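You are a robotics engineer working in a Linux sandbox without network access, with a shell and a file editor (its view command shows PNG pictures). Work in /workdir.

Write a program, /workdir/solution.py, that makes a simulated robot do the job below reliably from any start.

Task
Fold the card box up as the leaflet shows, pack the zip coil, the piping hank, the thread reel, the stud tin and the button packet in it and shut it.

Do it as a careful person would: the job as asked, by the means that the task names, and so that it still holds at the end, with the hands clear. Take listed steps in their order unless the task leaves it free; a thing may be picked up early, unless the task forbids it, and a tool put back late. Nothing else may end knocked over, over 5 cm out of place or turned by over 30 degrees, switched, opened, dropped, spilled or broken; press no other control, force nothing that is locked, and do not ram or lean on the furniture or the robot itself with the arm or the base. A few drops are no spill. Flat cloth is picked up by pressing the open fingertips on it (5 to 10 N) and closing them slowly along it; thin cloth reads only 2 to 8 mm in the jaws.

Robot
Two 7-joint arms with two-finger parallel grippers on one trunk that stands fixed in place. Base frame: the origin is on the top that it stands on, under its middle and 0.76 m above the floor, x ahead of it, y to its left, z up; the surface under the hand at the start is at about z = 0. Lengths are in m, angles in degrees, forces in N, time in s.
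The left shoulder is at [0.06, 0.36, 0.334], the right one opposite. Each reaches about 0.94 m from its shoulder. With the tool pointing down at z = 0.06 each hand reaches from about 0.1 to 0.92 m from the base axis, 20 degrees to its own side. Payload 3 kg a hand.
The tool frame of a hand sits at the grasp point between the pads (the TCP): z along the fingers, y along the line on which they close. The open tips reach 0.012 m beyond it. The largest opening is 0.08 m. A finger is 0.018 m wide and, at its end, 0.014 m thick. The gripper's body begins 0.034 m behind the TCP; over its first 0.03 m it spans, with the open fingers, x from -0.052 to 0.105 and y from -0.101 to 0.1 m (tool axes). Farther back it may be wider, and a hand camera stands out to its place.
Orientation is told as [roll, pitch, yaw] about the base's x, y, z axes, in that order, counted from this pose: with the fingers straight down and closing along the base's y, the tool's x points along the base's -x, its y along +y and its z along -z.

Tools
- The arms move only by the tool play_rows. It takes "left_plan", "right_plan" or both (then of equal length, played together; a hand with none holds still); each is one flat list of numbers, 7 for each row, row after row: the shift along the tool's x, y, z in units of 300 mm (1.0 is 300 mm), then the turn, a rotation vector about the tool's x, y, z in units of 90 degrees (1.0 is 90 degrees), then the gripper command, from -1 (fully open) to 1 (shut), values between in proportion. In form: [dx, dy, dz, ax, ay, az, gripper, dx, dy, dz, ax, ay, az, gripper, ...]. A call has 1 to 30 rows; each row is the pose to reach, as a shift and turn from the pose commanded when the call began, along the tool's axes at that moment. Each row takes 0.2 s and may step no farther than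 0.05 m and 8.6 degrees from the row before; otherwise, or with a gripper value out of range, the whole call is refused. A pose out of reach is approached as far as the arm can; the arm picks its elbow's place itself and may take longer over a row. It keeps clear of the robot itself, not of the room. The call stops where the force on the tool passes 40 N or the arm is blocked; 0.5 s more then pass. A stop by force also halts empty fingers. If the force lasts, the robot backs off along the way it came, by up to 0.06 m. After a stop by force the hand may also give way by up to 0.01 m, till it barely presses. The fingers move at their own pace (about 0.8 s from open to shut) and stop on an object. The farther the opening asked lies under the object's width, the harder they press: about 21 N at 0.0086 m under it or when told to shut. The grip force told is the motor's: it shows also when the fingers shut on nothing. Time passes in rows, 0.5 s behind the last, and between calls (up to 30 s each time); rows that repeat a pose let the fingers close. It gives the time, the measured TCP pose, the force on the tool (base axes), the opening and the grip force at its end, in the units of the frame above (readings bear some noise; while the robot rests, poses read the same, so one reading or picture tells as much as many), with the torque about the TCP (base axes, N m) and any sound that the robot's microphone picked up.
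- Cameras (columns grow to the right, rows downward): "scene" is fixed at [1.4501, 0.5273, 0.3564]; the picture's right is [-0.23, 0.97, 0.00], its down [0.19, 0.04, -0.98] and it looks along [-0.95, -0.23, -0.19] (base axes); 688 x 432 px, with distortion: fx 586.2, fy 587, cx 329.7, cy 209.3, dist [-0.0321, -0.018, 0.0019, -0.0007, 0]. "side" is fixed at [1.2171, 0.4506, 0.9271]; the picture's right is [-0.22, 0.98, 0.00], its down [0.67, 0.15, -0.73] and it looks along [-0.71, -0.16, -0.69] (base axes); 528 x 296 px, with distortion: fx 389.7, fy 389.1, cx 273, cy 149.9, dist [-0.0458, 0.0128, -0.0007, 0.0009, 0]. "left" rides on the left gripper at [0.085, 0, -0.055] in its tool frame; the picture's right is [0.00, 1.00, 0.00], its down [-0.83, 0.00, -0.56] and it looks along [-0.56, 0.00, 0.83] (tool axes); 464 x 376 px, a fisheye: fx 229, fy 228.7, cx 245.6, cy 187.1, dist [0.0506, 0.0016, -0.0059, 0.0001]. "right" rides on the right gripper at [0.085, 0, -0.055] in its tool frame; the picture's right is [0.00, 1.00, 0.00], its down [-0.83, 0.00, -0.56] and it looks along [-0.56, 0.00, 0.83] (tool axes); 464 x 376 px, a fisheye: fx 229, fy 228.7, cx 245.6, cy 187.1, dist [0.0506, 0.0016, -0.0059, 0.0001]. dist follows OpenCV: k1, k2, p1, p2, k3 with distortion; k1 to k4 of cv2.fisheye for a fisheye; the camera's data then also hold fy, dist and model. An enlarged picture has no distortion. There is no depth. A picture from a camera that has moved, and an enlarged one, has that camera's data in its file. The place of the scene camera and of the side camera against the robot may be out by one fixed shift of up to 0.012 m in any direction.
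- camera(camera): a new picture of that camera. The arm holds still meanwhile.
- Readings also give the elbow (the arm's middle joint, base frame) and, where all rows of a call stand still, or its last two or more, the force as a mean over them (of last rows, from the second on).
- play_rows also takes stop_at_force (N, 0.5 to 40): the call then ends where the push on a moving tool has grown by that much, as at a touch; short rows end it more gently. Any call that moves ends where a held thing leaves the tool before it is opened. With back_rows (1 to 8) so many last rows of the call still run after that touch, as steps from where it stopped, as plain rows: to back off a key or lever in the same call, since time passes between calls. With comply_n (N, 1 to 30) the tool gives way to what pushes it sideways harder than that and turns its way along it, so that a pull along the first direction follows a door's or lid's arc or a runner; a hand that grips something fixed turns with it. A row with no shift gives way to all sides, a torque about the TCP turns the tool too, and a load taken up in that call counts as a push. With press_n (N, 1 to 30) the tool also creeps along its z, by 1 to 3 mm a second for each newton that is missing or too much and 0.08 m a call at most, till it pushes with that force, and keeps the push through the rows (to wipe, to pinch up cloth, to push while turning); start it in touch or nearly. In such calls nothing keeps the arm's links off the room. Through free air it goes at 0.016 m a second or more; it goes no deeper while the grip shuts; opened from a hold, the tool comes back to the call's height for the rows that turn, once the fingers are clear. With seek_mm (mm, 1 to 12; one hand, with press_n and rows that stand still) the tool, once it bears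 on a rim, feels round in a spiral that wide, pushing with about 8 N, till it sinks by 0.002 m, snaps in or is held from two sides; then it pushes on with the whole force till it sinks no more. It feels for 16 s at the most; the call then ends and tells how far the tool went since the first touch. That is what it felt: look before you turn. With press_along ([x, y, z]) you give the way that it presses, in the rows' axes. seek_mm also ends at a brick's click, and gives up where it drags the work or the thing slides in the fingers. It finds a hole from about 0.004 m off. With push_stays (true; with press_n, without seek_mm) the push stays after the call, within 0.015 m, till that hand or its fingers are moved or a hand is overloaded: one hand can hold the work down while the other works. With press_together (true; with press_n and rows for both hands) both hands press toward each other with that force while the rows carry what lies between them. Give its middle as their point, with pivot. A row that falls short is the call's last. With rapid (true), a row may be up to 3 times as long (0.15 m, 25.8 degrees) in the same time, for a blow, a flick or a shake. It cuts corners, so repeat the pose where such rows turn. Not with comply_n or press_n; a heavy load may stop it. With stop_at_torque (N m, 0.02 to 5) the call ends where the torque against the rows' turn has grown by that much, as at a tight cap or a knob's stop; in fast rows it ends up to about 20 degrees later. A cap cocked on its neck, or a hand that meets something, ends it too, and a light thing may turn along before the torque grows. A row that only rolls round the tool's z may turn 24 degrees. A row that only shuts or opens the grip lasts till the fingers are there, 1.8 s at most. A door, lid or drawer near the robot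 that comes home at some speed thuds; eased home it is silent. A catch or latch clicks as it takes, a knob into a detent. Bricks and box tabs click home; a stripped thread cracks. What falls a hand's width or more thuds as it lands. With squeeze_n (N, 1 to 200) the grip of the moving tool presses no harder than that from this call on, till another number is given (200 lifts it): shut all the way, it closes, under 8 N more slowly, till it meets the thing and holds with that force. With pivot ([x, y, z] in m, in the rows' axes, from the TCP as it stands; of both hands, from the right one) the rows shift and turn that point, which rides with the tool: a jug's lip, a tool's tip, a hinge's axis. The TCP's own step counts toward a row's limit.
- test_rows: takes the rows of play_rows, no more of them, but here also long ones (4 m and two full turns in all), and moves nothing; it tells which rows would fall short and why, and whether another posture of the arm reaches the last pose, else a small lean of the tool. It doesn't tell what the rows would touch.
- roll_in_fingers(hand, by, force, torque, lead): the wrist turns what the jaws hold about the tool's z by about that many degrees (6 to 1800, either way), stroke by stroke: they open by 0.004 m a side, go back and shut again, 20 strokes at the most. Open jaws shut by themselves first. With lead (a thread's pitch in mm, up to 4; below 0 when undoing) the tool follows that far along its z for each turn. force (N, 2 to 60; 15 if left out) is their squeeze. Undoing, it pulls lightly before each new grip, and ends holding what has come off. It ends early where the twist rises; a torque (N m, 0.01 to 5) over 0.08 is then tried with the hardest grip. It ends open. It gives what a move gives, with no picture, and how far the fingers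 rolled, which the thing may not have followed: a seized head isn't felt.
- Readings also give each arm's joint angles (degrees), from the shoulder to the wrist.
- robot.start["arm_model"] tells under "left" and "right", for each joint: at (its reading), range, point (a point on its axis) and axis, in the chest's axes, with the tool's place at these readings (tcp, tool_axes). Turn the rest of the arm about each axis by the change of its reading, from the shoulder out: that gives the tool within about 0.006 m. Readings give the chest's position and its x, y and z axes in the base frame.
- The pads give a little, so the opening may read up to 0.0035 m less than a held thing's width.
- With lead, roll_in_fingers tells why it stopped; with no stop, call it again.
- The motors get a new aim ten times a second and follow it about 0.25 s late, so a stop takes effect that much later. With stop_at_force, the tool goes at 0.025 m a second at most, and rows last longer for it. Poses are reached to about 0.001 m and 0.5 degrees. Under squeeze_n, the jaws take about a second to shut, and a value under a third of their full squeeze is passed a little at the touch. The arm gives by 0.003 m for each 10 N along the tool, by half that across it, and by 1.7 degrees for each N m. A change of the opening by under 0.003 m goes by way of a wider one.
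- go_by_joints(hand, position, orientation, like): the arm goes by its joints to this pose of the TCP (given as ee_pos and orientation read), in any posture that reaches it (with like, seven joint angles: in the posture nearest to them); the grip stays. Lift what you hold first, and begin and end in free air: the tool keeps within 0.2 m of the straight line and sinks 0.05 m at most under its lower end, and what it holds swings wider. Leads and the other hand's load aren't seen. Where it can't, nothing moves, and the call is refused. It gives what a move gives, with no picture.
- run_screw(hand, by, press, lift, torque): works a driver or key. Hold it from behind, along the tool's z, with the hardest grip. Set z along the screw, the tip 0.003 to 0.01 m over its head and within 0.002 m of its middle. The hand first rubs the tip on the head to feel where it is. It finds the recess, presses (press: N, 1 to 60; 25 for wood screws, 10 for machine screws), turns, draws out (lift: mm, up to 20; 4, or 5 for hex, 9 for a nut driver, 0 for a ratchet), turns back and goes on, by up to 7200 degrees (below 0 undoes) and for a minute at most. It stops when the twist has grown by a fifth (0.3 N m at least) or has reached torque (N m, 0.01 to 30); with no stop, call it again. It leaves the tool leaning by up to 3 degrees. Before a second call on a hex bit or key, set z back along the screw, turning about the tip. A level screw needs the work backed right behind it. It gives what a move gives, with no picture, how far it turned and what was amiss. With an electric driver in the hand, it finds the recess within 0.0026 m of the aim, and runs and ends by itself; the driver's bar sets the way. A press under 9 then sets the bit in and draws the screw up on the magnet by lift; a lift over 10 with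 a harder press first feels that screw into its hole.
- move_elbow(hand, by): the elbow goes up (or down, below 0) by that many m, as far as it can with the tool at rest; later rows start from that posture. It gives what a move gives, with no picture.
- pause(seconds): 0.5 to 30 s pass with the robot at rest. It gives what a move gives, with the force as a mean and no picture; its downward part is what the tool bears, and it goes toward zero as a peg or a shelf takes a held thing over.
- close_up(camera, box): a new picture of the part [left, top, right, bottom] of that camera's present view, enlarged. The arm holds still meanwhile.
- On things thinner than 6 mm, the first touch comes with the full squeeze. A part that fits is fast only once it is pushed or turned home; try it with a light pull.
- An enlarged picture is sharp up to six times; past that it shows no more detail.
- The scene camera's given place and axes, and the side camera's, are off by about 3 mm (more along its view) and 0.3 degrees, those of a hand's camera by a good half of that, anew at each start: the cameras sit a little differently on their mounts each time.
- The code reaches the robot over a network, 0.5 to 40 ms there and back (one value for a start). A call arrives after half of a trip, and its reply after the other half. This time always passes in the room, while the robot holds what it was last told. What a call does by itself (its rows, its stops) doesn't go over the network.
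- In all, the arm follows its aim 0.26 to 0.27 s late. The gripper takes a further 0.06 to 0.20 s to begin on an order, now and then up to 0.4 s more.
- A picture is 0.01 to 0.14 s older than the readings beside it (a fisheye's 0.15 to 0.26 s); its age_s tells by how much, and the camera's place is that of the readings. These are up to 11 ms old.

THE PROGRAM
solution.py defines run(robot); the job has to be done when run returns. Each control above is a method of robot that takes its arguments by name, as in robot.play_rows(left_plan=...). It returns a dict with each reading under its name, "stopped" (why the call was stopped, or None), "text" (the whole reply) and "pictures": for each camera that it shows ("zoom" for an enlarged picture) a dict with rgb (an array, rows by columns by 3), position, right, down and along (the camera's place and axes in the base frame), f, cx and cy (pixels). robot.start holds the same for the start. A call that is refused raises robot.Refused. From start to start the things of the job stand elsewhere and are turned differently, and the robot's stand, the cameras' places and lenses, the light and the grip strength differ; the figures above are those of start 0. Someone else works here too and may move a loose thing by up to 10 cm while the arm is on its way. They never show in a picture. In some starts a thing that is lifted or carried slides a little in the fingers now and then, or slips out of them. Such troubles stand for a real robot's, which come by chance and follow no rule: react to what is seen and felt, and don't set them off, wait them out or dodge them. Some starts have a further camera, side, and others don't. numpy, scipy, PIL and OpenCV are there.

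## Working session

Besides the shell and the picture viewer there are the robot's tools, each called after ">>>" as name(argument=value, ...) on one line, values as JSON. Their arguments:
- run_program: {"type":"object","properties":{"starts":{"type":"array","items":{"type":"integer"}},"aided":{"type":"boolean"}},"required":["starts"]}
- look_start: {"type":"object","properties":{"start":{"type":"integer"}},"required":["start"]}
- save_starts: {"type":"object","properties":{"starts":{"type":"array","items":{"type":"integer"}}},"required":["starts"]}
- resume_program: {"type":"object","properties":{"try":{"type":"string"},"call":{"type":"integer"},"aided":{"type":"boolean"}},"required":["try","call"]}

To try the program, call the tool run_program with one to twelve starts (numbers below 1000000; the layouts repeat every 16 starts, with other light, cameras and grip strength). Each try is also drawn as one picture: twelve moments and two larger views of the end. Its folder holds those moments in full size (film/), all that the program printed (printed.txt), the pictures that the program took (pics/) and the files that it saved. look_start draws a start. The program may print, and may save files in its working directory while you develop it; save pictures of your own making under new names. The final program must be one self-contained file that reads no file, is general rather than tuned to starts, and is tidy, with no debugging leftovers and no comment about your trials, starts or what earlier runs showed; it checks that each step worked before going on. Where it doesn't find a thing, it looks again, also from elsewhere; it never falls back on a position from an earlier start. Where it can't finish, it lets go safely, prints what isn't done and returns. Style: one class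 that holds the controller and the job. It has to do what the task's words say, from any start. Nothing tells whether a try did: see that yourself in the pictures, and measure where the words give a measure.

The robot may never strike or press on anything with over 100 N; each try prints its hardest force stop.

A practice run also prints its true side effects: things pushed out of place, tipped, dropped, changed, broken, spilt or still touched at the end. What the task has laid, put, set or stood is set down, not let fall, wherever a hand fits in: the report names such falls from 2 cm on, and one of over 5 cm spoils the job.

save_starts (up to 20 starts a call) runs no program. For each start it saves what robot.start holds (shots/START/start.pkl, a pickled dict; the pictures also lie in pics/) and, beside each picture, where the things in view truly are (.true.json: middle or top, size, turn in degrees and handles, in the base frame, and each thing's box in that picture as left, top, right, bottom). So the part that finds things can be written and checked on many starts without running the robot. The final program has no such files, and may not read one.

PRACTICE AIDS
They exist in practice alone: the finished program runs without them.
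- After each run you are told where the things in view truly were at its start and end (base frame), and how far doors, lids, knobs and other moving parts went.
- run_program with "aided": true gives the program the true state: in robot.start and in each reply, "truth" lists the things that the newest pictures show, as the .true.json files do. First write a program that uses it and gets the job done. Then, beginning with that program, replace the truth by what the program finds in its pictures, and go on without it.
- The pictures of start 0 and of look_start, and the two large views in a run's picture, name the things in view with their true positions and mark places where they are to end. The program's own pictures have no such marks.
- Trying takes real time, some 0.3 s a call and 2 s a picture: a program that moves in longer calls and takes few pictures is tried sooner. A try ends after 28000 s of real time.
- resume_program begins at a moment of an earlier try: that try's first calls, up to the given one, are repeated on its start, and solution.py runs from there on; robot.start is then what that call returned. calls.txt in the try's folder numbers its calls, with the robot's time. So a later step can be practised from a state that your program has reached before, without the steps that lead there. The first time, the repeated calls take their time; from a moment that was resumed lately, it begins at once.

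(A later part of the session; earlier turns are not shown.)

```bash
cd /workdir; cat src/1_arm.py src/2_card.py
```

```text
"""Folds a card mailer box as its leaflet shows, packs five sewing notions in it and shuts it.

The box has its own frame: origin under the middle of its floor, X from the lid towards the front wall, Y towards the
right side, Z up. Its place on the table is (x, y, yaw). Every fold is described in that frame as a list of options
for the hand that works and for the hand that holds the card down. The controller looks for a place at which both arms
can carry out one pair of options, slides the box there, folds, and checks the result in its pictures.
"""
import itertools

import cv2
import numpy as np
from scipy import ndimage, sparse
from scipy.sparse.csgraph import dijkstra
from scipy.spatial.transform import Rotation

X, Y, Z = np.eye(3)
HANDS = ("left", "right")
OTHER = {"left": "right", "right": "left"}
DOWN = np.diag([-1.0, 1.0, -1.0])


# ---------------------------------------------------------------------------------------------------------- geometry

def turn(axis, degrees):
    x, y, z = axis
    k = np.array([[0, -z, y], [z, 0, -x], [-y, x, 0]]) / (x * x + y * y + z * z) ** 0.5
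    a = np.radians(degrees)
    return np.eye(3) + np.sin(a) * k + (1 - np.cos(a)) * k @ k


def cross(a, b):
    return a[..., [1, 2, 0]] * b[..., [2, 0, 1]] - a[..., [2, 0, 1]] * b[..., [1, 2, 0]]


def dot(a, b):
    return np.einsum("...i,...i", a, b)


def norm(a):
    return np.sqrt(dot(a, a))


def unit(a):
    return a / norm(a)[..., None]


def block_distance(points, block):
    """Signed distance of points from a block (rotation, shift, low corner, high corner)."""
    rotation, shift, low, high = block
    x, y, z = np.abs(rotation.T @ (points - shift).reshape(-1, 3).T - (low + high)[:, None] / 2) - (high - low)[:, None] / 2
    outside = np.sqrt(np.maximum(x, 0) ** 2 + np.maximum(y, 0) ** 2 + np.maximum(z, 0) ** 2)
    return (outside + np.minimum(np.maximum(np.maximum(x, y), z), 0)).reshape(points.shape[:-1])


def sphere_gap(a, a_radii, b, b_radii):
    """Least distance between two sets of spheres, less what the robot itself keeps between its parts."""
    square = (a * a).sum(-1)[..., :, None] + (b * b).sum(-1)[..., None, :] - 2 * a @ np.swapaxes(b, -1, -2)
    return (np.sqrt(np.maximum(square, 0)) - a_radii[:, None] - b_radii).min((-1, -2)) - 0.022


def place_frame(place):
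    return turn(Z, place[2]), np.array([place[0], place[1], 0.0])


def place_span(a, b):
    """How far apart two places are, a turn counted by the way that the walls make."""
    d = np.abs(np.asarray(a) - b)
    return np.hypot(d[..., 0], d[..., 1]) + 0.002 * d[..., 2]


def place_line(a, b, step):
    return a + (b - a) * np.linspace(0, 1, int(place_span(a, b) / step) + 2)[:, None]


# -------------------------------------------------------------------------------------------------------------- arms

LINK_A = (0, 0, 0, 0.0825, -0.0825, 0, 0.088)
LINK_D = (0.333, 0, 0.316, 0, 0.384, 0, 0)
LINK_TWIST = np.radians([0, -90, 90, 90, -90, 90, 90])
TOOL = np.array([[-1, 0, 0, 0], [0, -1, 0, 0], [0, 0, 1, 0.207], [0, 0, 0, 1]])
FOOT = {"left": np.array([0.06, 0.36, 0.001]), "right": np.array([0.06, -0.36, 0.001])}
SIGNS = {"left": np.array([-1, 1, -1, -1, -1, -1, -1]), "right": np.array([1, 1, 1, -1, 1, -1, 1])}
OFFSETS = np.array([0, 0, 0, 0, 0, 180, 0])
LIMITS = {hand: np.radians([[-164, -99, -164, -174, -164, 1, low], [164, 99, 164, -6, 164, 213, low + 328]])
          for hand, low in (("left", -119), ("right", -209))}
PARKED = {"left": np.radians([(35, -25, 0, -135, 0, 110, 30), (75, -20, 0, -125, 0, 105, 60), (0, -15, 0, -105, 0, 90, 0)]),
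          "right": np.radians([(30, -25, 0, -115, 0, 90, 0), (45, -20, 0, -95, 0, 75, 0), (0, -30, 0, -115, 0, 85, 0)])}

# Spheres that cover the right arm (link, x, y, z, radius); link 7 is the hand. The left arm is its mirror image.
SPHERES = np.array(
    [(0, 0, -.08, 0, .055), (0, 0, -.03, 0, .06), (0, 0, 0, -.12, .06), (0, 0, 0, -.17, .06),
     (1, 0, 0, .03, .055), (1, 0, 0, .08, .055), (1, 0, -.06, .03, .055), (1, 0, -.12, 0, .055), (1, 0, -.17, 0, .055),
     (2, 0, 0, -.06, .05), (2, 0, 0, -.1, .06), (2, .08, .06, 0, .052), (2, .08, .02, 0, .052),
     (3, 0, 0, .02, .052), (3, 0, 0, .06, .052), (3, -.08, .095, 0, .055), (3, -.08, .06, 0, .052),
     (4, 0, .03, 0, .05), (4, 0, .082, 0, .05), (4, 0, 0, -.22, .052), (4, 0, .052, -.18, .04), (4, 0, .08, -.14, .032),
     (4, 0, .087, -.1, .032), (4, 0, .093, -.055, .034),
     (5, 0, 0, .009, .05), (5, .088, .035, 0, .045), (5, .088, 0, 0, .045), (5, .088, -.03, 0, .045),
     (7, 0, 0, -.127, .045), (7, .085, 0, -.06, .024), (7, .055, 0, -.085, .022), (7, -.034, 0, -.055, .021)]
    + [(7, 0, y, z, .028) for y in (-.078, -.04, 0, .04, .078) for z in (-.055, -.08)])
LINK = SPHERES[:, 0].astype(int)
RADII = SPHERES[:, 4].astype(np.float32)
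SHOULDER, ARM, WRIST, PALM = LINK <= 1, LINK >= 2, LINK >= 4, LINK == 7
MIRROR = np.where(((LINK % 2 == 0) | PALM)[:, None], [1, -1, 1], [1, 1, -1])
SPHERE_MAP = {hand: np.einsum("nk,nj->kjn", np.eye(8)[LINK], np.c_[SPHERES[:, 1:4] * mirror, np.ones(len(LINK))])
              .reshape(32, -1).astype(np.float32) for hand, mirror in (("left", MIRROR), ("right", 1))}


def joint_frames(hand, joints):
    """The frames of the seven links and of the tool, for any stack of postures."""
    joints = np.asarray(joints)
    links = np.zeros(joints.shape + (4, 4))
    c, s, ca, sa = np.cos(joints), np.sin(joints), np.cos(LINK_TWIST), np.sin(LINK_TWIST)
    links[..., 0, 0], links[..., 0, 1], links[..., 0, 3], links[..., 3, 3] = c, -s, LINK_A, 1
    links[..., 1, 0], links[..., 1, 1], links[..., 1, 2], links[..., 1, 3] = s * ca, c * ca, -sa, -sa * LINK_D
    links[..., 2, 0], links[..., 2, 1], links[..., 2, 2], links[..., 2, 3] = s * sa, c * sa, ca, ca * LINK_D
    links[..., 0, :3, 3] += FOOT[hand]
    frames = list(itertools.accumulate(np.moveaxis(links, -3, 0), np.matmul))
    return np.stack(frames + [frames[-1] @ TOOL], -3)


def arm_spheres(hand, joints):
    rows = np.swapaxes(joint_frames(hand, joints)[..., :3, :], -2, -3).astype(np.float32)
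    return np.swapaxes((rows.reshape(-1, 32) @ SPHERE_MAP[hand]).reshape(*rows.shape[:-2], -1), -1, -2)


def tip_spheres(points, rotations, width):
    """Spheres of 0.014 m radius round the fingers."""
    local = np.array([(0, side * (width / 2 + out), z) for side in (1, -1) for out, z in ((0.006, 0.0), (0.013, -0.02))])
    return points[..., None, :] + local @ np.swapaxes(rotations, -1, -2)


def solve_arm(hand, points, rotations, step):
    """Postures that reach the poses, for angles of the last joint `step` degrees apart, with the index of their pose."""
    low, high = LIMITS[hand]
    grid = np.arange(low[6] + 0.1, high[6], np.radians(step))
    index, q7 = np.repeat(np.arange(len(points)), len(grid)), np.tile(grid, len(points))
    x7, y7, z7 = -rotations[index, :, 0], -rotations[index, :, 1], rotations[index, :, 2]
    c7, s7 = np.cos(q7)[:, None], np.sin(q7)[:, None]
    x6, y6, z6 = c7 * x7 - s7 * y7, -z7, s7 * x7 + c7 * y7
    to_shoulder = FOOT[hand] + 0.333 * Z - (points[index] - 0.207 * z7 - 0.088 * x6)
    reach, upper, lower = norm(to_shoulder), np.hypot(0.316, 0.0825), np.hypot(0.384, 0.0825)
    found = []
    with np.errstate(invalid="ignore"):
        q4 = (np.arccos((upper ** 2 + lower ** 2 - reach ** 2) / (2 * upper * lower))
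              + np.arctan2(0.316, 0.0825) + np.arctan2(0.384, 0.0825) - 2 * np.pi)
        lean = np.arctan2(0.0825, 0.384) + np.arccos((reach ** 2 + lower ** 2 - upper ** 2) / (2 * reach * lower))
        along, across = dot(to_shoulder, x6), dot(to_shoulder, y6)
        spread = np.arccos(-reach * np.cos(lean) / np.hypot(along, across))
        c4, s4 = np.cos(q4)[:, None], np.sin(q4)[:, None]
        for wrist in (1, -1):
            q6 = (np.arctan2(along, across) + wrist * spread + 0.5) % (2 * np.pi) - 0.5
            c6, s6 = np.cos(q6)[:, None], np.sin(q6)[:, None]
            z5, x5 = s6 * x6 + c6 * y6, c6 * x6 - s6 * y6
            x4 = unit(to_shoulder - dot(to_shoulder, z5)[:, None] * z5)
            q5 = np.arctan2(-dot(x5, cross(x4, z5)), dot(x5, x4))
            x3, z3 = c4 * x4 - s4 * z5, s4 * x4 + c4 * z5
            for shoulder in (1, -1):
                q1 = np.arctan2(shoulder * z3[:, 1], shoulder * z3[:, 0])
                z2 = np.stack([-np.sin(q1), np.cos(q1), 0 * q1], 1)
                q3 = np.arctan2(dot(x3, z2), dot(x3, cross(z2, z3)))
                found.append(np.stack([q1, shoulder * np.arccos(z3[:, 2]), q3, q4, q5, q6, q7], 1))
    joints = np.vstack(found)
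    good = ((joints > low) & (joints < high)).all(1) & (np.abs(joints[:, [0, 2, 4]]) < [2.0, 1.35, 2.2]).all(1)
    return joints[good], np.tile(index, 4)[good]


def follow(hand, joints, points, rotations):
    """Where rows take the postures on their way to the poses, and by how much they miss."""
    for _ in range(4):
        frames = joint_frames(hand, joints)
        axes, tool = frames[:, :7, :3, 2], frames[:, 7]
        jacobian = np.concatenate([cross(axes, tool[:, None, :3, 3] - frames[:, :7, :3, 3]), axes], 2)
        error = np.c_[points - tool[:, :3, 3], cross(np.swapaxes(tool[:, :3, :3], 1, 2), np.swapaxes(rotations, 1, 2)).sum(1) / 2]
        square = np.swapaxes(jacobian, 1, 2) @ jacobian + 1e-4 * np.eye(6)
        joints = joints + (jacobian @ np.linalg.solve(square, error[..., None]))[..., 0]
    return joints, np.abs(error).max(1)


# -------------------------------------------------------------------------------------------------------------- hand

TIP = 0.0123
PAD = 0.0145
BODY = np.array(
    [(side * x, y, z) for y in np.linspace(-0.1, 0.1, 21) for side in (1, -1)
     for x, z in ((.006, -.0345), (.019, -.0345), (.023, -.046), (.026, -.06), (.027, -.08), (.028, -.105))]
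    + [(0, y, z) for y in (-0.101, 0.101) for z in (-.046, -.06, -.08, -.1)]
    + [(x, y, z) for y in (-0.016, 0, 0.016) for x, z in ((-.052, -.045), (-.04, -.045), (-.052, -.06), (-.052, -.081), (.075, -.063),
                                                          (.096, -.049), (.11, -.069), (.06, -.077), (.04, -.087))])


def finger_points(width, step=0.0115):
    """Points on the two fingers at an opening, in the tool's frame."""
    points = []
    for z in np.arange(TIP, -0.0346, -step):
        outer = PAD + np.clip((-0.0055 - z) * 0.55, 0, 0.0105)
        inner, half = (0.0, 0.009) if z > -0.0056 else (outer - 0.011, 0.01)
        points += [(x, y, z) for x in (-half, half) for y in np.linspace(inner, outer, 4)] + [(0, outer, z)]
    points = np.array(points) + Y * width / 2
    return np.vstack([points, points * [1, -1, 1]])


SHUT_FINGERS = finger_points(0, 0.0015)


def lowest_point(points):
    """The middle of the lowest of the points."""
    bottom = points[:, 2].min()
    return np.r_[points[points[:, 2] < bottom + 0.001, :2].mean(0), bottom]


def pointing_down(closing):
    return np.stack([cross(closing, -Z), closing, -Z], 1)


def leanings(yaws, pitches):
    return [(turn(Z, yaw) @ DOWN @ turn(Y, pitch), abs(pitch)) for yaw in yaws for pitch in pitches]


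def above(point, height=0.115):
    return np.r_[point[:2], max(height, point[2] + 0.03)]


# -------------------------------------------------------------------------------------------------------------- card

def rectangle(x0, x1, y0, y1):
    return [(x0, y0), (x1, y0), (x1, y1), (x0, y1)]


def blank():
    """The panels of the flat blank, in mm: parent, a point of the crease, the way out from it, outline."""
    panels = {"floor": (None, (0, 0), (1, 0), rectangle(-86.5, 86.5, -101.5, 101.5)),
              "front wall": ("floor", (86.5, 0), (1, 0), rectangle(86.5, 139.5, -103, 103)),
              "wall top": ("front wall", (139.5, 0), (1, 0), rectangle(139.5, 146.5, -99, 99)),
              "inner wall": ("wall top", (146.5, 0), (1, 0), rectangle(146.5, 197.5, -98, 98)),
              "back wall": ("floor", (-86.5, 0), (-1, 0), rectangle(-139.5, -86.5, -103, 103)),
              "lid": ("back wall", (-139.5, 0), (-1, 0), rectangle(-304, -139.5, -96, 96)),
              "tuck": ("lid", (-304, 0), (-1, 0), [(-304, -93), (-304, 93), (-353, 82), (-353, -82)])}
    for side, s in (("left", -1), ("right", 1)):
        panels[f"{side} side"] = ("floor", (0, 101.5 * s), (0, s), rectangle(-83.5, 83.5, 101.5 * s, 154.5 * s))
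        panels[f"{side} wing"] = ("lid", (-238, 96 * s), (0, s),
                                  [(-146, 96 * s), (-299, 96 * s), (-281, 143.5 * s), (-195, 143.5 * s)])
        for end, e in (("front", 1), ("back", -1)):
            outline = [(83.5, 104.5), (143, 104.5), (143, 143), (124, 153), (83.5, 153)]
            panels[f"{side} {end} ear"] = (f"{side} side", (83.5 * e, 128.7 * s), (e, 0), [(x * e, y * s) for x, y in outline])
    return {name: (parent, np.r_[point, 1.5] / 1000, np.r_[way, 0.0], np.array(outline) / 1000)
            for name, (parent, point, way, outline) in panels.items()}


PANELS = blank()
SIDES = ("left side", "right side")
CARD = 0.003
WALL = 0.053
BOUNDS = {name: (np.r_[outline.min(0), 0], np.r_[outline.max(0), CARD]) for name, (*_, outline) in PANELS.items()}
# A wall that is raised by the edge of a panel farther out: the second crease and that panel.
CHAINS = {"front wall": ("wall top", "inner wall"), "back wall": ("lid", "lid")}
SLOT_X, SLOT_SPAN = 0.0808, 0.074


def panel_frames(angles):
    """Rotation and shift of every panel in the box's frame."""
    frames = {}
    for name, (parent, point, way, _) in PANELS.items():
        if parent is None:
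            frames[name] = np.eye(3), np.zeros(3)
        else:
            fold, (rotation, shift) = turn((way[1], -way[0], 0), angles.get(name, 0)), frames[parent]
            frames[name] = rotation @ fold, shift + rotation @ (point - fold @ point)
    return frames


def raised_blocks(angles):
    return {name: (rotation, shift, *BOUNDS[name]) for name, (rotation, shift) in panel_frames(angles).items()
            if rotation[2, 2] < 0.995}


def crease(name, angles):
    """A point of a panel's crease, the crease's axis, and the way out and the normal that the panel has unfolded."""
    parent, point, way, _ = PANELS[name]
    rotation, shift = panel_frames(angles)[parent]
    return shift + rotation @ point, rotation @ cross(way, Z), rotation @ way, rotation @ Z


def reach_of(name):
    """How far the edge by which a panel is raised lies from its crease."""
    _, point, way, _ = PANELS[name]
    return ((PANELS[CHAINS.get(name, (name,))[-1]][3] - point[:2]) @ way[:2]).max()


def card_rim(angles):
    """Points along the edges of all panels."""
    points = []
    for name, (rotation, shift) in panel_frames(angles).items():
        outline = np.c_[PANELS[name][3], np.full(len(PANELS[name][3]), CARD / 2)]
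        for a, b in zip(outline, np.roll(outline, -1, 0)):
            points.append(shift + np.linspace(a, b, int(norm(b - a) / 0.035) + 1, endpoint=False) @ rotation.T)
    return np.vstack(points)


def hand_room(points, rotation, width, blocks, touched=()):
    """Clearance of the hand from the table and from raised panels; the fingers may meet those in `touched`."""
    cloud = np.vstack([BODY, finger_points(width)]) @ rotation.T
    body = np.arange(len(cloud)) < len(BODY)
    room = points[..., 2] + cloud[body, 2].min() - 0.004
    for name, (frame, shift, low, high) in blocks.items():
        top = shift[2] + np.maximum(frame[2] * low, frame[2] * high).sum()
        near = (cloud[:, 2] + points[..., 2].min() < top + 0.012) & (body | (name not in touched))
        if near.any():
            room = np.minimum(room, block_distance(points[..., None, :] + cloud[near], (frame, shift, low, high)).min(-1))
    return room


def first_touch(cloud, way, name, angles):
    """How far the points go along a way till they meet a panel (NaN if they pass it)."""
    (rotation, shift), (low, high) = panel_frames(angles)[name], BOUNDS[name]
    local, way = (cloud - shift) @ rotation, way @ rotation
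    way = np.where(np.abs(way) < 1e-9, 1e-9, way)
    a, b = (low - local) / way, (high - local) / way
    enter, leave = np.minimum(a, b).max(1), np.maximum(a, b).min(1)
    return enter[enter <= leave].min() if (enter <= leave).any() else np.nan


# ------------------------------------------------------------------------------------------------ how folds are made

def option(poses, merit, **details):
    """One way for a hand to do a step: it comes down on the first of the poses and passes through the others."""
    return dict(poses=[(above(poses[0][0]), poses[0][1])] + poses, merit=merit, **details)


def bundle(options, width=0.0):
    return dict(options=options, width=width, merit=np.array([o["merit"] for o in options]),
                points=np.array([[p for p, _ in o["poses"]] for o in options]),
                rotations=np.array([[r for _, r in o["poses"]] for o in options]))


def hold_options(spots, states, yaws=range(0, 360, 45)):
    """Shut fingers pressing the card on the table at one of the spots (x, y, merit), clear of the card in all states.

    A side that stands loose may be leaned outwards a little.
    """
    blocks = [raised_blocks({**state, **{side: 70 for side in SIDES if 70 < state[side] == states[0][side] and state["inner wall"] < 80}})
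              for state in states]
    options = []
    for rotation, lean in leanings(yaws, (-35, -20, 0, 20, 35)):
        points = np.array([(x, y, CARD) for x, y, _ in spots]) - lowest_point(SHUT_FINGERS @ rotation.T)
        rooms = np.min([hand_room(points, rotation, 0, b) for b in blocks], 0)
        options += [option([(point, rotation)], spot[2] + min(room, 0.01) - 0.0002 * lean)
                    for point, room, spot in zip(points, rooms, spots) if room > 0.004]
    return bundle(options)


def flap_state(angles, name, angle):
    if name in CHAINS:
        return {**angles, CHAINS[name][1]: 0, name: min(angle, 90), CHAINS[name][0]: max(angle - 90, 0)}
    return {**angles, name: angle}


def edge_height(name, angle):
    a = np.radians(angle)
    return CARD / 2 + reach_of(name) * np.sin(a) - CARD / 2 * np.cos(a)


def flap_pose(angles, name, style, angle):
    """The pose of the shut hand when it has pushed a flap up by its edge, and then over, to that angle."""
    point, axis, out, _ = crease(name, angles)
    rotation, along = turn(axis, -style["lean"] * np.interp(angle, [45, 110], [0, 1])) @ style["upright"], style["along"]
    cloud = SHUT_FINGERS @ rotation.T
    lead = lowest_point(cloud)
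    lead += out * ((cloud[cloud[:, 2] < lead[2] + 0.001] - lead) @ out).min()
    foot, length, a = (point + axis * along) * [1, 1, 0], reach_of(name), np.radians(angle)
    state, panel = flap_state(angles, name, angle), CHAINS.get(name, (name,))[-1]
    if name in CHAINS and angle > 90:
        radial, normal = Z * np.sin(a) + out * np.cos(a), out * np.sin(a) - Z * np.cos(a)
        return foot + Z * (WALL + CARD / 2) + radial * (length - WALL - 0.014) + normal * 0.002 - lead, rotation
    deepest = 0.016 if name in CHAINS else 0.009
    bite = np.interp(angle, [33, 55], [min(edge_height(name, angles[name]) - 0.0005, deepest), deepest])
    height = min(edge_height(name, min(angle, 90)) - bite, length - 0.0125)
    pressed = CARD / 2 + (length - 0.011) * np.sin(a)
    if angle > 90:
        height = min(height, pressed)
    if angle <= 120:
        start = foot + out * (length + 0.05) + Z * height - lead
        return start - out * first_touch(start + cloud - Z * 0.0005, -out, panel, state), rotation
    start = foot + out * (length - 0.011) * np.cos(a) * min(1, height / pressed) + Z * 0.1 - lead
    return start - Z * first_touch(start + cloud, -Z, panel, state), rotation


def flap_job(angles, name, goal, alongs, spots):
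    """Raising a flat flap: one pair of bundles for each point of its edge, the holder in line with it."""
    point, axis, out, _ = crease(name, angles)
    keys = [angles[name], 45, 90] + ([(90 + goal) / 2] if name in CHAINS else []) + [goal]
    states = [flap_state(angles, name, key) for key in keys]
    blocks = [raised_blocks(state) for state in states]
    touched = [other for other in PANELS if name in (other, PANELS[other][0])] + list(CHAINS.get(name, ())) + ["tuck"]
    rotations = [(turn(out, lean) @ pointing_down(flip * axis), -0.0002 * abs(lean))
                 for flip in (1, -1) for lean in (-15, -8, 0, 8, 15)]
    if name not in CHAINS:
        rotations += [(turn(out, lean) @ pointing_down(flip * out), -0.0002 * abs(lean) - 0.008)
                      for flip in (1, -1) for lean in (-40, -30, -15, 0, 15, 30, 40)]
    pairs = []
    for along in alongs:
        options = []
        for (upright, merit), lean in itertools.product(rotations, (0, 15, 32) if name in CHAINS else (0,)):
            style = dict(upright=upright, along=along, lean=lean)
            poses = [flap_pose(angles, name, style, key) for key in keys]
            poses[0] = poses[0][0] + out * 0.006, poses[0][1]
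            if np.isfinite([p for p, _ in poses]).all():
                room = min(hand_room(*pose, 0, b, touched) for pose, b in zip(poses, blocks))
                if room > (-0.006 if name == "back wall" else 0.002):
                    options.append(option(poses, merit + min(room, 0.01), style=style))
        held = [(*(point + axis * (along + aside) - out * back)[:2], merit) for back, aside, merit in spots]
        pairs.append((bundle(options), hold_options(held, states)))
    return dict(pairs=pairs, states=states + [flap_state(angles, name, angle) for angle in (20, 70)])


def ear_state(angles, name, angle):
    return {**angles, name: angle, PANELS[name][0]: 85}


def ear_pose(angles, name, style, angle):
    """The pose of the hand that pinches an ear by its top edge and so also holds its side nearly upright."""
    side, point, way, _ = PANELS[name]
    (rotation, shift), up = panel_frames(ear_state(angles, name, angle))[name], PANELS[side][2]
    axes = np.stack([cross(style["flip"] * Z, -up), style["flip"] * Z, -up], 1) @ turn(Y, style["lean"])
    return shift + rotation @ (point + 0.044 * way + 0.017 * up), rotation @ axes


def ear_job(angles, name, goal):
    keys = np.linspace(angles[name], goal, 5)
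    states = [ear_state(angles, name, key) for key in keys]
    blocks = [raised_blocks(state) for state in states]
    options = []
    for flip, lean in itertools.product((1, -1), (-14, 0, 14)):
        style = dict(flip=flip, lean=lean)
        poses = [ear_pose(angles, name, style, key) for key in keys]
        if min(hand_room(*pose, CARD, b, (name, PANELS[name][0])) for pose, b in zip(poses, blocks)) > 0.002:
            options.append(option(poses, -0.0005 * abs(lean), style=style))
    hinge = crease(name, angles)[0][:2]
    flat = [x for x, panel in ((-0.22, "lid"), (-0.17, "lid"), (-0.115, "back wall"), (-0.05, "floor"), (0, "floor"), (0.05, "floor"),
                               (0.115, "front wall"), (0.17, "inner wall")) if panel not in blocks[0]]
    spots = [(x, y, 0) for x in flat for y in (-0.07, 0, 0.07) if 0.16 < norm(hinge - (x, y)) < 0.32]
    return dict(pairs=[(bundle(options, 0.05), hold_options(spots, states[::4], range(0, 360, 60)))], states=states[::2])


def roll_path(along):
    """Points and openings with which one jaw takes the inner wall over the ears and down, the other behind the wall."""
    rising = [(86.5 + 96 * np.cos(a) + PAD * 1000, 1.5 + 96 * np.sin(a), 48) for a in np.radians([18, 30, 45, 60, 75, 88])]
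    over = [(86.5 - d * np.sin(a) + PAD * 1000, 56.5 + d * np.cos(a), 48)
            for d, a in zip((44, 46, 48, 50, 50), np.radians([18, 36, 54, 72, 90]))]
    down = [(49, 50, 48), (49, 43, 48), (50, 34, 40), (54.5, 26, 34), (60.5, 20, 28), (66.5, 17, 22), (72.5, 16, 16), (78, 15, 10)]
    return [(np.array([x + width / 2, along * 1000, z]) / 1000 + Z * TIP, width / 1000) for x, z, width in rising + over + down]


def roll_job(angles):
    options = [option([(roll_path(along)[i][0], pointing_down(flip * X)) for i in (0, 5, 10, -1)], -abs(along) * 0.1, along=along)
               for flip in (1, -1) for along in (-0.02, 0, 0.02)]
    state = flap_state(angles, "front wall", 180)
    spots = [(x, y, 0.05 * x - 0.1 * abs(y)) for x in (-0.17, -0.115, -0.065) for y in (-0.06, 0, 0.06)]
    return dict(pairs=[(bundle(options, 0.05), hold_options(spots, [state]))], states=[state])


def grip_options(angles):
    """Grips by which the box can be slid: across the two slots while it is flat, then on a wall."""
    grips = []
    if max(angles["left side"], angles["right side"]) < 55:
        for rotation, lean in leanings((0, 180), (-42, -33, 33, 42)):
            point = np.array([SLOT_X, 0, CARD]) - lowest_point(finger_points(0.079, 0.003) @ rotation.T)
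            grips.append(dict(pose=(point, rotation), merit=0, panel="floor", width=0.079))
    walls = [name for name in ("left side", "right side") if angles[name] >= 55] + ["front wall"] * (angles["inner wall"] > 80)
    for name in walls:
        point, axis, out, normal = crease(name, angles)
        a = np.radians(angles[name])
        middle = point + 0.032 * (out * np.cos(a) + normal * np.sin(a)) + Z * 0.01 - out * 0.0035 * (name == "front wall")
        for along, flip, lean in itertools.product((-0.04, 0, 0.04), (1, -1), (-30, -15, 0, 15, 30)):
            grips.append(dict(pose=(middle + axis * along, turn(out, lean) @ pointing_down(flip * out)),
                              merit=-0.0002 * abs(lean), panel=name, width=0.04))
    blocks = raised_blocks(angles)
    return [g for g in grips if hand_room(*g["pose"], g["width"], blocks, (g["panel"], "wall top", "inner wall")) > 0.002]
```

```bash
cd /workdir; cat src/4_motion.py
```

```text
# -------------------------------------------------------------------------------------------------------- controller

LATTICE = np.stack(np.meshgrid(np.arange(0.12, 0.47, 0.015), np.arange(0.07, 0.51, 0.015), np.arange(-186, 181, 6),
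                               indexing="ij"), -1)


class BoxPacker:
    """The controller and the job. A step that can't be done raises RuntimeError."""

    def __init__(self, robot):
        self.robot = robot
        self.readings = dict(robot.start)
        self.aim = {hand: self.pose(hand) for hand in HANDS}
        self.opening = {hand: min(self.readings[f"{hand}_grip_width"], 0.08) for hand in HANDS}
        self.random = np.random.default_rng(0)
        self.place = None
        self.angles = dict.fromkeys(PANELS, 0.0)
        self.leaflet = self.leaflet_foot = self.tray = self.table_edge = None

    # ------------------------------------------------------------------------------------------ readings and moves

    def call(self, control, **arguments):
        reply = getattr(self.robot, control)(**arguments)
        self.readings.update(reply)
        return reply

    def pose(self, hand):
        rotation = Rotation.from_euler("xyz", self.readings[f"{hand}_orientation"], degrees=True).as_matrix() @ DOWN
        return np.array(self.readings[f"{hand}_ee_pos"]), rotation

    def joints(self, hand):
        return np.radians(SIGNS[hand] * self.readings[f"{hand}_joint angles"] + OFFSETS)

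    def force(self, hand):
        return np.array(self.readings[f"{hand}_force"])

    def on_table(self, point, rotation=np.eye(3)):
        """A pose given in the box's frame, in the base frame."""
        frame, origin = place_frame(self.place)
        return origin + frame @ point, frame @ rotation

    def play(self, hand, rows, **options):
        """Plays rows (point, rotation, opening) and tells whether the hand got to the end of them."""
        for first in range(0, len(rows), 30):
            part, (origin, axes) = rows[first:first + 30], self.aim[hand]
            plan = [np.r_[axes.T @ (p - origin) / 0.3, Rotation.from_matrix(axes.T @ r).as_rotvec() / (np.pi / 2), 1 - w / 0.04]
                    for p, r, w in part]
            reply = self.call("play_rows", **{f"{hand}_plan": np.concatenate(plan).tolist()}, **options)
            self.aim[hand], self.opening[hand] = part[-1][:2], part[-1][2]
            if reply["stopped"] or "out of reach" in reply["text"]:
                self.aim[hand] = self.pose(hand)
                return False
        return True

    def move(self, hand, *stops, step=0.04, **options):
        """Goes straight from stop to stop; each is a point or a dict of `point`, `rotation`, `opening`, `step`."""
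        (point, rotation), opening, rows = self.aim[hand], self.opening[hand], []
        for stop in stops:
            stop = stop if isinstance(stop, dict) else dict(point=stop)
            goal, facing, opening = stop.get("point", point), stop.get("rotation", rotation), stop.get("opening", opening)
            spin = Rotation.from_matrix(rotation.T @ facing).as_rotvec()
            count = max(1, int(np.ceil(max(norm(goal - point) / stop.get("step", step), np.degrees(norm(spin)) / 8))))
            rows += [(point + (goal - point) * k, rotation @ Rotation.from_rotvec(spin * k).as_matrix(), opening)
                     for k in np.arange(1, count + 1) / count]
            point, rotation = goal, facing
        return self.play(hand, rows, **options)

    def grip(self, hand, opening, rows=4, **options):
        return self.play(hand, [(*self.aim[hand], opening)] * rows, **options)

    def push(self, hand, way, newtons, step):
        """Creeps along a way until the hand pushes with that force; tells whether it does."""
        for _ in range(6):
            missing = newtons + self.force(hand) @ way
            if missing < 1.5 + 0.04 * newtons:
                return True
            self.move(hand, self.aim[hand][0] + way * np.clip(missing / 3000, 0.001, 0.0035), step=step)
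        return False

    def rise(self, hand):
        point = self.pose(hand)[0]
        self.move(hand, dict(point=point + Z * 0.003, step=0.004), above(point))

    # -------------------------------------------------------------------------------------------------- clearances

    def room_for_spheres(self, centres, radii):
        """Clearance of spheres on a forearm or hand from the leaflet, the tray, the robot's pole and its feet."""
        x, y, z = np.moveaxis(centres, -1, 0)
        room = np.minimum(block_distance(centres, self.leaflet) - 0.01, block_distance(centres, self.tray))
        room = np.minimum(room, np.hypot(x + 0.11 * z, y) - np.where(z < 0.16, 0.075, 0.04))
        to_foot = np.sqrt((x - FOOT["left"][0]) ** 2 + (np.abs(y) - FOOT["left"][1]) ** 2 + np.maximum(z - 0.12, 0) ** 2)
        return (np.minimum(np.minimum(room, to_foot - 0.107), x + 0.3) - radii).min(-1)

    def room_for_arm(self, hand, spheres, blocks):
        """Clearance of an arm from the room, both shoulders and the tall parts of the box."""
        links = ARM & ~PALM
        room = np.minimum(self.room_for_spheres(spheres[..., ARM, :], RADII[ARM]), (spheres[..., links, 2] - RADII[links]).min(-1) - 0.07)
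        room = np.minimum(room, sphere_gap(spheres[..., WRIST, :], RADII[WRIST], spheres[..., SHOULDER, :], RADII[SHOULDER]) + 0.006)
        shoulder = FOOT[OTHER[hand]] + np.outer((0.17, 0.25, 0.333), Z)
        room = np.minimum(room, sphere_gap(spheres[..., ARM, :], RADII[ARM], shoulder, np.full(3, 0.06)))
        for block in blocks:
            room = np.minimum(room, (block_distance(spheres[..., links, :], block) - RADII[links]).min(-1))
        return room

    @staticmethod
    def card_blocks(place, states, least_height=0.0):
        frame, origin = place_frame(place)
        return [(frame @ r, origin + frame @ s, low, high) for state in states for r, s, low, high in raised_blocks(state).values()
                if s[2] + np.maximum(r[2] * low, r[2] * high).sum() > least_height]

    def room_for_box(self, places, rim):
        """Clearance of the card's rim at the places. What lies flat passes under the robot's foot and pole."""
        yaw = np.radians(places[..., 2:])
        c, s = np.cos(yaw), np.sin(yaw)
        x, y = places[..., :1] + c * rim[:, 0] - s * rim[:, 1], places[..., 1:2] + s * rim[:, 0] + c * rim[:, 1]
        ground = np.stack([x, y, 0 * x], -1)
        room = np.minimum(block_distance(ground, self.leaflet_foot), block_distance(ground + np.outer(rim[:, 2], Z), self.tray))
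        up = rim[:, 2] > 0.008
        behind, aside = FOOT["left"][0] - x[..., up], y[..., up] - FOOT["left"][1]
        to_foot = np.hypot(behind - np.clip(behind, 0, 0.1), aside) - 0.078 - 0.3 * np.clip(behind, 0, 0.06)
        room[..., up] = np.minimum(room[..., up], np.minimum(to_foot, np.hypot(x[..., up], y[..., up]) - 0.055))
        borne = self.table_edge - 0.02 - np.maximum(places[..., 1] + 0.01, places[..., 1] - 0.08 * s[..., 0])
        return np.minimum(np.minimum(room, x + 0.23).min(-1), borne)

    # ---------------------------------------------------------------------------------------------------- postures

    def postures(self, hand, options, place, blocks, step=9.0, most=60, avoid=None):
        """Postures that carry a hand through options of a bundle: arrays of clearance, merit, option and joint path."""
        if not options["options"]:
            return None
        frame, origin = place_frame(place)
        points, rotations = origin + options["points"] @ frame.T, frame @ options["rotations"]
        palm = points[..., None, :] + SPHERES[PALM, 1:4] @ np.swapaxes(rotations, -1, -2)
        room = np.minimum(self.room_for_spheres(palm, RADII[PALM]),
                          self.room_for_spheres(tip_spheres(points, rotations, options["width"]), 0.012)).min(1)
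        if avoid is not None:
            pressed = points[:, -1, 1] < self.table_edge - 0.015
            apart = sphere_gap(palm[:, -1, None, None], RADII[PALM], avoid[..., WRIST, :], RADII[WRIST]).min(2).max(1)
            room = np.where(pressed, np.minimum(room, apart), -1)
        wrist = norm(points - 0.207 * rotations[..., 2] - FOOT[hand] - 0.333 * Z).min(1)
        rank = np.minimum(room, 0.018) + options["merit"] + 0.3 * np.minimum(wrist - 0.3, 0)
        chosen = [i for i in np.argsort(-rank) if room[i] > -0.003 and wrist[i] > 0.19][:most]
        if not chosen:
            return None
        joints, index = solve_arm(hand, points[chosen, 0], rotations[chosen, 0], step)
        index, (low, high) = np.array(chosen)[index], LIMITS[hand]
        clear, path = np.minimum(room[index], 0.018), np.zeros((len(index), 0, 7))
        for k in range(points.shape[1]):
            if not len(index):
                return None
            if k:
                joints, miss = follow(hand, joints, points[index, k], rotations[index, k])
                clear = np.where(miss > 0.003, -1, clear)
            slack = np.minimum(joints - low, high - joints)
            slack[:, 3] = np.minimum(2 * slack[:, 3], -0.6 - joints[:, 3])
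            clear = np.minimum(clear, np.minimum(0.15 * (slack.min(1) - 0.06), self.room_for_arm(hand, arm_spheres(hand, joints), blocks)))
            path, good = np.concatenate([path, joints[:, None]], 1), clear > -0.003
            joints, index, clear, path = joints[good], index[good], clear[good], path[good]
        if not len(index):
            return None
        start = path[:, 0]
        merit = (options["merit"][index] - 0.004 * start[:, 2] ** 2 - 0.002 * np.abs(start[:, 4]) - 0.008 * (np.abs(start[:, 1]) < 0.1)
                 - 0.001 * np.abs(start - self.joints(hand)).sum(1) + self.random.normal(0, 0.0005, len(index)))
        return clear, merit, index, path

    def plan_hand(self, hand, work, hold, place, states):
        """The best postures for `hand` to do the work while the other one holds, or keeps away if `hold` is None."""
        other, blocks = OTHER[hand], self.card_blocks(place, states, 0.075)
        found = self.postures(hand, work, place, blocks)
        if found is None:
            return None
        clear, merit, index, path = found
        best = []
        for i in np.argsort(-clear - merit):
            if len(best) < 10 and all(np.abs(path[i, 0] - path[j, 0]).max() > 0.45 for j in best):
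                best.append(i)
        spheres = arm_spheres(hand, path[best])
        if hold is None:
            idle = np.vstack([self.joints(other), PARKED[other]])
            room = np.minimum(self.room_in_passing(other, idle, self.card_blocks(place, states)) + 0.01, 0.018)
            partner = room, np.r_[0.006, 0, 0, 0], None, idle[:, None]
        else:
            partner = self.postures(other, hold, place, blocks, 14.0, 36, spheres)
            if partner is None:
                return None
        partner_spheres, plan = arm_spheres(other, partner[3][:, -1])[:, ARM], None
        for i, poses in zip(best, spheres):
            both, alive = np.minimum(partner[0], clear[i]), np.arange(len(partner[0]))
            for pose in poses[::-1]:
                alive = alive[both[alive] + merit[i] + partner[1][alive] > (plan["score"] if plan else -0.1)]
                if len(alive):
                    both[alive] = np.minimum(both[alive], sphere_gap(partner_spheres[alive], RADII[ARM], pose, RADII))
            score = both[alive] + merit[i] + partner[1][alive] + 5 * np.minimum(both[alive], 0)
            if len(alive) and (plan is None or score.max() > plan["score"]):
                j = alive[score.argmax()]
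                plan = dict(score=score.max(), clear=both[j], hand=hand, work=work["options"][index[i]],
                            hold=hold and hold["options"][partner[2][j]], postures={hand: path[i, 0], other: partner[3][j, 0]})
        return plan

    def plan_job(self, job, place):
        plans = [self.plan_hand(hand, work, hold, place, job["states"])
                 for work, hold in job["pairs"] for hand in job.get("hands", HANDS)]
        return max((p for p in plans if p and p["clear"] > 0), key=lambda p: p["score"], default=None)

    def plan_alone(self, options, width=0.0, hands=HANDS):
        """The best way for one hand to follow one of the options, which are given in the base frame."""
        frame, origin = place_frame(self.place)
        local = [dict(o, poses=[(frame.T @ (p - origin), frame.T @ r) for p, r in o["poses"]]) for o in options]
        return self.plan_job(dict(pairs=[(bundle(local, width), None)], states=[self.angles], hands=hands), self.place)

    # ------------------------------------------------------------------------------------------------------ travel

    def room_in_passing(self, hand, joints, blocks, other=None):
        spheres, tool = arm_spheres(hand, joints), joint_frames(hand, joints)[:, 7]
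        room = self.room_for_arm(hand, spheres, ())
        if other is not None:
            room = np.minimum(room, sphere_gap(spheres, RADII, arm_spheres(OTHER[hand], other), RADII))
        tips = tip_spheres(tool[:, :3, 3], tool[:, :3, :3], self.opening[hand])
        centres, radii = np.concatenate([spheres[:, WRIST], tips], 1), np.r_[RADII[WRIST], np.full(4, 0.016)]
        room = np.minimum(room, np.minimum(self.room_for_spheres(tips, 0.016), (centres[..., 2] - radii).min(-1) - 0.045))
        for block in blocks:
            room = np.minimum(room, (block_distance(centres, block) - radii).min(-1) - 0.01)
        return room

    def route(self, hand, start, goal, other, tries, direct=True):
        """Postures by way of which an arm gets to a goal, found by growing a tree from either end."""
        blocks, (low, high) = self.card_blocks(self.place, [self.angles]), LIMITS[hand]
        ends = self.room_in_passing(hand, np.array([start, goal]), blocks, other)

        def free(a, b):
            line = np.linspace(a, b, int(np.abs(b - a).max() / 0.06) + 2)
            need = np.minimum(ends[0] + 0.03 * np.abs(line - start).max(1), ends[1] + 0.03 * np.abs(line - goal).max(1))
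            return (self.room_in_passing(hand, line, blocks, other) > np.minimum(need - 0.002, 0.012)).all()

        if ends[1] < -0.01:
            return None
        if direct and free(start, goal):
            return [goal]
        trees = [[[start]], [[goal]]]
        for attempt in range(tries):
            grown, met = trees[attempt % 2], trees[1 - attempt % 2]
            wish = start + (goal - start) * self.random.uniform(-0.1, 1.1) + self.random.normal(0, 0.25 + 0.002 * attempt, 7)
            wish = np.clip(wish, low + 0.1, high - 0.1)
            branch = min(grown, key=lambda b: norm(b[-1] - wish))
            node = branch[-1] + (wish - branch[-1]) * min(1, 0.6 / np.abs(wish - branch[-1]).max())
            if abs(node[1]) < 0.12 or not free(branch[-1], node):
                continue
            grown.append(branch + [node])
            nearest = min(met, key=lambda b: norm(b[-1] - node))
            if free(node, nearest[-1]):
                path = (grown[-1] + nearest[::-1])[::-1 if attempt % 2 else 1]
                kept = [0] if direct else [0, 1]
                while kept[-1] < len(path) - 1:
                    at = kept[-1]
                    kept.append(next(k for k in range(len(path) - 1, at, -1) if k == at + 1 or free(path[at], path[k])))
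                return [path[k] for k in kept[1:]]
        return None

    @staticmethod
    def legs(hand, start, goal):
        """Splits a move by joints so that the tool keeps near a straight line in each leg."""
        for count in itertools.count(1):
            track = joint_frames(hand, np.linspace(start, goal, 8 * count + 1))[:, 7, :3, 3]
            parts = [track[8 * i:8 * i + 9] for i in range(count)]
            if all(norm(p - np.linspace(p[0], p[-1], 9)).max() < 0.12 and p[:, 2].min() > p[[0, -1], 2].min() - 0.03 for p in parts):
                break
        choices = [[start + (goal - start) * (i + d) / count for d in (0, -0.15, 0.15, -0.3, 0.3)] for i in range(1, count)]
        return [next((q for q in c if abs(q[1]) > 0.1), c[0]) for c in choices] + [goal]

    def travel(self, hand, route):
        """Follows a route by joints; where the arm refuses or strays, it finds a new one from there."""
        goal = route[-1]
        for _ in range(6):
            starts, direct = [self.joints(hand)] + route, True
            for posture in [q for a, b in zip(starts, route) if np.abs(b - a).max() > 0.01 for q in self.legs(hand, a, b)]:
                tool = joint_frames(hand, posture)[7]
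                try:
                    reply = self.call("go_by_joints", hand=hand, position=tool[:3, 3].tolist(),
                                      orientation=Rotation.from_matrix(tool[:3, :3] @ DOWN).as_euler("xyz", degrees=True).tolist(),
                                      like=(SIGNS[hand] * (np.degrees(posture) - OFFSETS)).tolist())
                except self.robot.Refused:
                    direct = False
                    break
                self.aim[hand] = self.pose(hand) if reply["stopped"] else (tool[:3, 3], tool[:3, :3])
                if reply["stopped"] or (posture is not goal and np.abs(self.joints(hand) - posture).max() > 0.2):
                    break
            else:
                return True
            route = self.route(hand, self.joints(hand), goal, self.joints(OTHER[hand]), 300, direct)
            if route is None:
                break
        return False

    def take_postures(self, goals):
        """Brings both arms to their postures, one after the other, parking one or both on the way if need be."""
        orders = [[(a, goals[a]), (OTHER[a], goals[OTHER[a]])] for a in HANDS]
        orders += [[(a, q), (OTHER[a], goals[OTHER[a]]), (a, goals[a])] for a in HANDS for q in PARKED[a]]
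        orders += [[(a, PARKED[a][0]), (OTHER[a], PARKED[OTHER[a]][0])] + order for a in HANDS for order in orders[:2]]
        for tries, order in itertools.product((0, 40, 250), orders):
            at, routes = {hand: self.joints(hand) for hand in HANDS}, []
            for hand, goal in order:
                routes.append(self.route(hand, at[hand], goal, at[OTHER[hand]], tries))
                at[hand] = goal
                if routes[-1] is None:
                    break
            else:
                return all(self.travel(hand, route) for (hand, _), route in zip(order, routes))
        return False

    # --------------------------------------------------------------------------------------------- placing the box

    def box_ways(self):
        """The cost of sliding the box to each place of the lattice, and a function that gives the way there."""
        rim, nodes = card_rim(self.angles), LATTICE.reshape(-1, 3)
        room = np.concatenate([self.room_for_box(part, rim) for part in np.array_split(nodes, 20)])
        least = min(self.room_for_box(self.place, rim) - 0.004, 0.002)
        toll = np.where(room > least, 1 + 300 * np.maximum(0.012 - room, 0), np.inf)
        grid, links = np.arange(len(nodes)).reshape(LATTICE.shape[:3]), []
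        for step in [s for s in itertools.product((-1, 0, 1), repeat=3) if s > (0, 0, 0)]:
            a, b = (grid[tuple(slice(max(k * d, 0), n + min(k * d, 0)) for d, n in zip(step, grid.shape))].ravel() for k in (1, -1))
            cost = place_span(nodes[a], nodes[b]) * (toll[a] + toll[b]) / 2
            links.append(np.c_[a, b, cost][np.isfinite(cost)])
        near = np.flatnonzero((place_span(nodes, self.place) < 0.03) & np.isfinite(toll))
        links.append(np.c_[np.full(len(near), len(nodes)), near, (place_span(nodes[near], self.place) + 1e-6) * toll[near]])
        a, b, cost = np.vstack(links).T
        graph = sparse.csr_matrix((cost, (a.astype(int), b.astype(int))), shape=(len(nodes) + 1,) * 2)
        costs, previous = dijkstra(graph, directed=False, indices=len(nodes), return_predecessors=True)

        def way_to(node):
            way = []
            while node != len(nodes):
                way, node = [nodes[node]] + way, previous[node]
            way, kept = np.array([self.place] + way), [0]
            rooms = np.minimum(self.room_for_box(way, rim), 0.011) - 0.001
            while kept[-1] < len(way) - 1:
                at = kept[-1]
                kept.append(next(k for k in range(len(way) - 1, at, -1) if k == at + 1 or (
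                    self.room_for_box(place_line(way[at], way[k], 0.012), rim) > np.interp(
                        np.linspace(at, k, len(place_line(way[at], way[k], 0.012))), np.arange(len(way)), rooms)).all()))
            return np.vstack([way[:1]] + [place_line(way[a], way[b], 0.03)[1:] for a, b in zip(kept, kept[1:])])

        return costs[:-1], way_to

    def ease(self, job, places):
        """A quick guess at how well the arms can do a job at the places."""
        work, hold = job["pairs"][len(job["pairs"]) // 2]
        spots = [b["points"][:, 1:, :2].mean(0) for b in (work, hold or work)]
        yaw = np.radians(places[:, 2:])
        spots = [np.stack([places[:, :1] + np.cos(yaw) * s[:, 0] - np.sin(yaw) * s[:, 1],
                           places[:, 1:2] + np.sin(yaw) * s[:, 0] + np.cos(yaw) * s[:, 1], 0 * yaw * s[:, 0]], -1) for s in spots]
        to_foot = [norm(s - FOOT["left"]).min(1) for s in spots]
        free = sum(np.minimum(block_distance(s, self.leaflet_foot).min(1), 0.1) for s in spots)
        leftwards = (spots[0].mean(1) - spots[1].mean(1)) @ (0.5, 0.85, 0)
        return 0.5 * free + np.max([np.minimum(to_foot[a], 0.32) + np.minimum(to_foot[1 - a], 0.22) + 0.25 * s * leftwards
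                                    for a, s in ((0, 1), (1, -1))], 0)

    def find_place(self, job, rim, ahead):
        """The way to a place where the job, and if possible the jobs ahead, can be done with room to spare."""
        costs, way_to = self.box_ways()
        nodes = np.flatnonzero(np.isfinite(costs))
        room = np.concatenate([self.room_for_box(part, rim) for part in np.array_split(LATTICE.reshape(-1, 3)[nodes], 20)])
        nodes, room = nodes[room > 0.007], room[room > 0.007]
        places = LATTICE.reshape(-1, 3)[nodes]
        promise = self.ease(job, places) + sum(0.5 * self.ease(j, places) for j in ahead) + np.minimum(room, 0.025) - 0.12 * costs[nodes]
        best, best_worth = None, 0.0
        for attempt in range(min(90, len(places))):
            i = promise.argmax()
            span = place_span(places, places[i])
            promise -= np.where(span < 0.03, 1, 0.02 * np.exp(-span / 0.08))
            plan = self.plan_job(job, places[i])
            worth = plan and min(plan["clear"], room[i], 0.012) * (1 + sum(self.plan_job(j, places[i]) is not None for j in ahead))
            if plan and worth > best_worth:
                best, best_worth = nodes[i], worth
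            if best_worth >= np.interp(attempt, [0, 12, 30, 60], [0.011 * (1 + len(ahead)), 0.011, 0.008, 0.004]):
                break
        return None if best is None else way_to(best)

    def slide_box(self, way):
        """Slides the box along a way, in as many grips as that takes."""
        for _ in range(6):
            grips = grip_options(self.angles)
            for count in sorted({len(way), 2 * len(way) // 3 + 1, len(way) // 3 + 1, 3, 2} & set(range(2, len(way) + 1)))[::-1]:
                frames = [place_frame(place) for place in way[:count]]
                plan = self.plan_alone([option([(o + f @ g["pose"][0], f @ g["pose"][1]) for f, o in frames], g["merit"], grip=g)
                                        for g in grips], 0.04)
                if plan:
                    break
            else:
                return
            if not self.take_postures(plan["postures"]):
                continue
            if not self.confirm_place():
                return
            self.drag(plan["hand"], plan["work"]["grip"], way[1:count])
            self.locate_box()
            way = np.vstack([self.place, way[count:]])
            if len(way) == 1:
                return

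    def drag(self, hand, grip, places):
        point, rotation = self.on_table(*grip["pose"])
        self.move(hand, dict(point=above(point), rotation=rotation, opening=grip["width"]), squeeze_n=200)
        if grip["panel"] == "floor":
            self.move(hand, point + Z * 0.012, dict(point=point + Z * 0.001, step=0.004), dict(point=point - Z * 0.002, step=0.001))
            self.push(hand, -Z, 6, 0.001)
            self.grip(hand, SLOT_SPAN - 0.008, 6, squeeze_n=12)
            held = abs(self.readings[f"{hand}_grip_width"] - SLOT_SPAN) < 0.003
        else:
            self.move(hand, point, step=0.02)
            self.grip(hand, 0, 5, squeeze_n=15)
            held = self.readings[f"{hand}_grip_width"] > 0.001
        if held:
            sunk = self.aim[hand][0] - point
            self.move(hand, *[dict(point=o + f @ grip["pose"][0] + sunk, rotation=f @ grip["pose"][1])
                              for f, o in map(place_frame, places)], step=0.014)
            self.place = places[-1].copy()
        self.grip(hand, grip["width"], 3, squeeze_n=200)
        self.rise(hand)

    def stage(self, make_job, ahead=()):
        """Brings the box and both arms to where a job can be done, and gives the plan for it."""
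        for attempt in range(8):
            job = make_job()
            rim = np.unique(np.vstack([card_rim(state) for state in job["states"] + [self.angles]]).round(4), axis=0)
            plan = self.plan_job(job, self.place) if self.room_for_box(self.place, rim) > 0.001 else None
            if plan is None or plan["clear"] < (0.005 if attempt == 0 else 0.001):
                way = self.find_place(job, rim, [make() for make in ahead] if attempt == 0 else [])
                if way is not None:
                    self.slide_box(way)
                    continue
            if plan and self.take_postures(plan["postures"]) and self.confirm_place():
                return plan
        raise RuntimeError("no place was found at which both hands reach the box")
```

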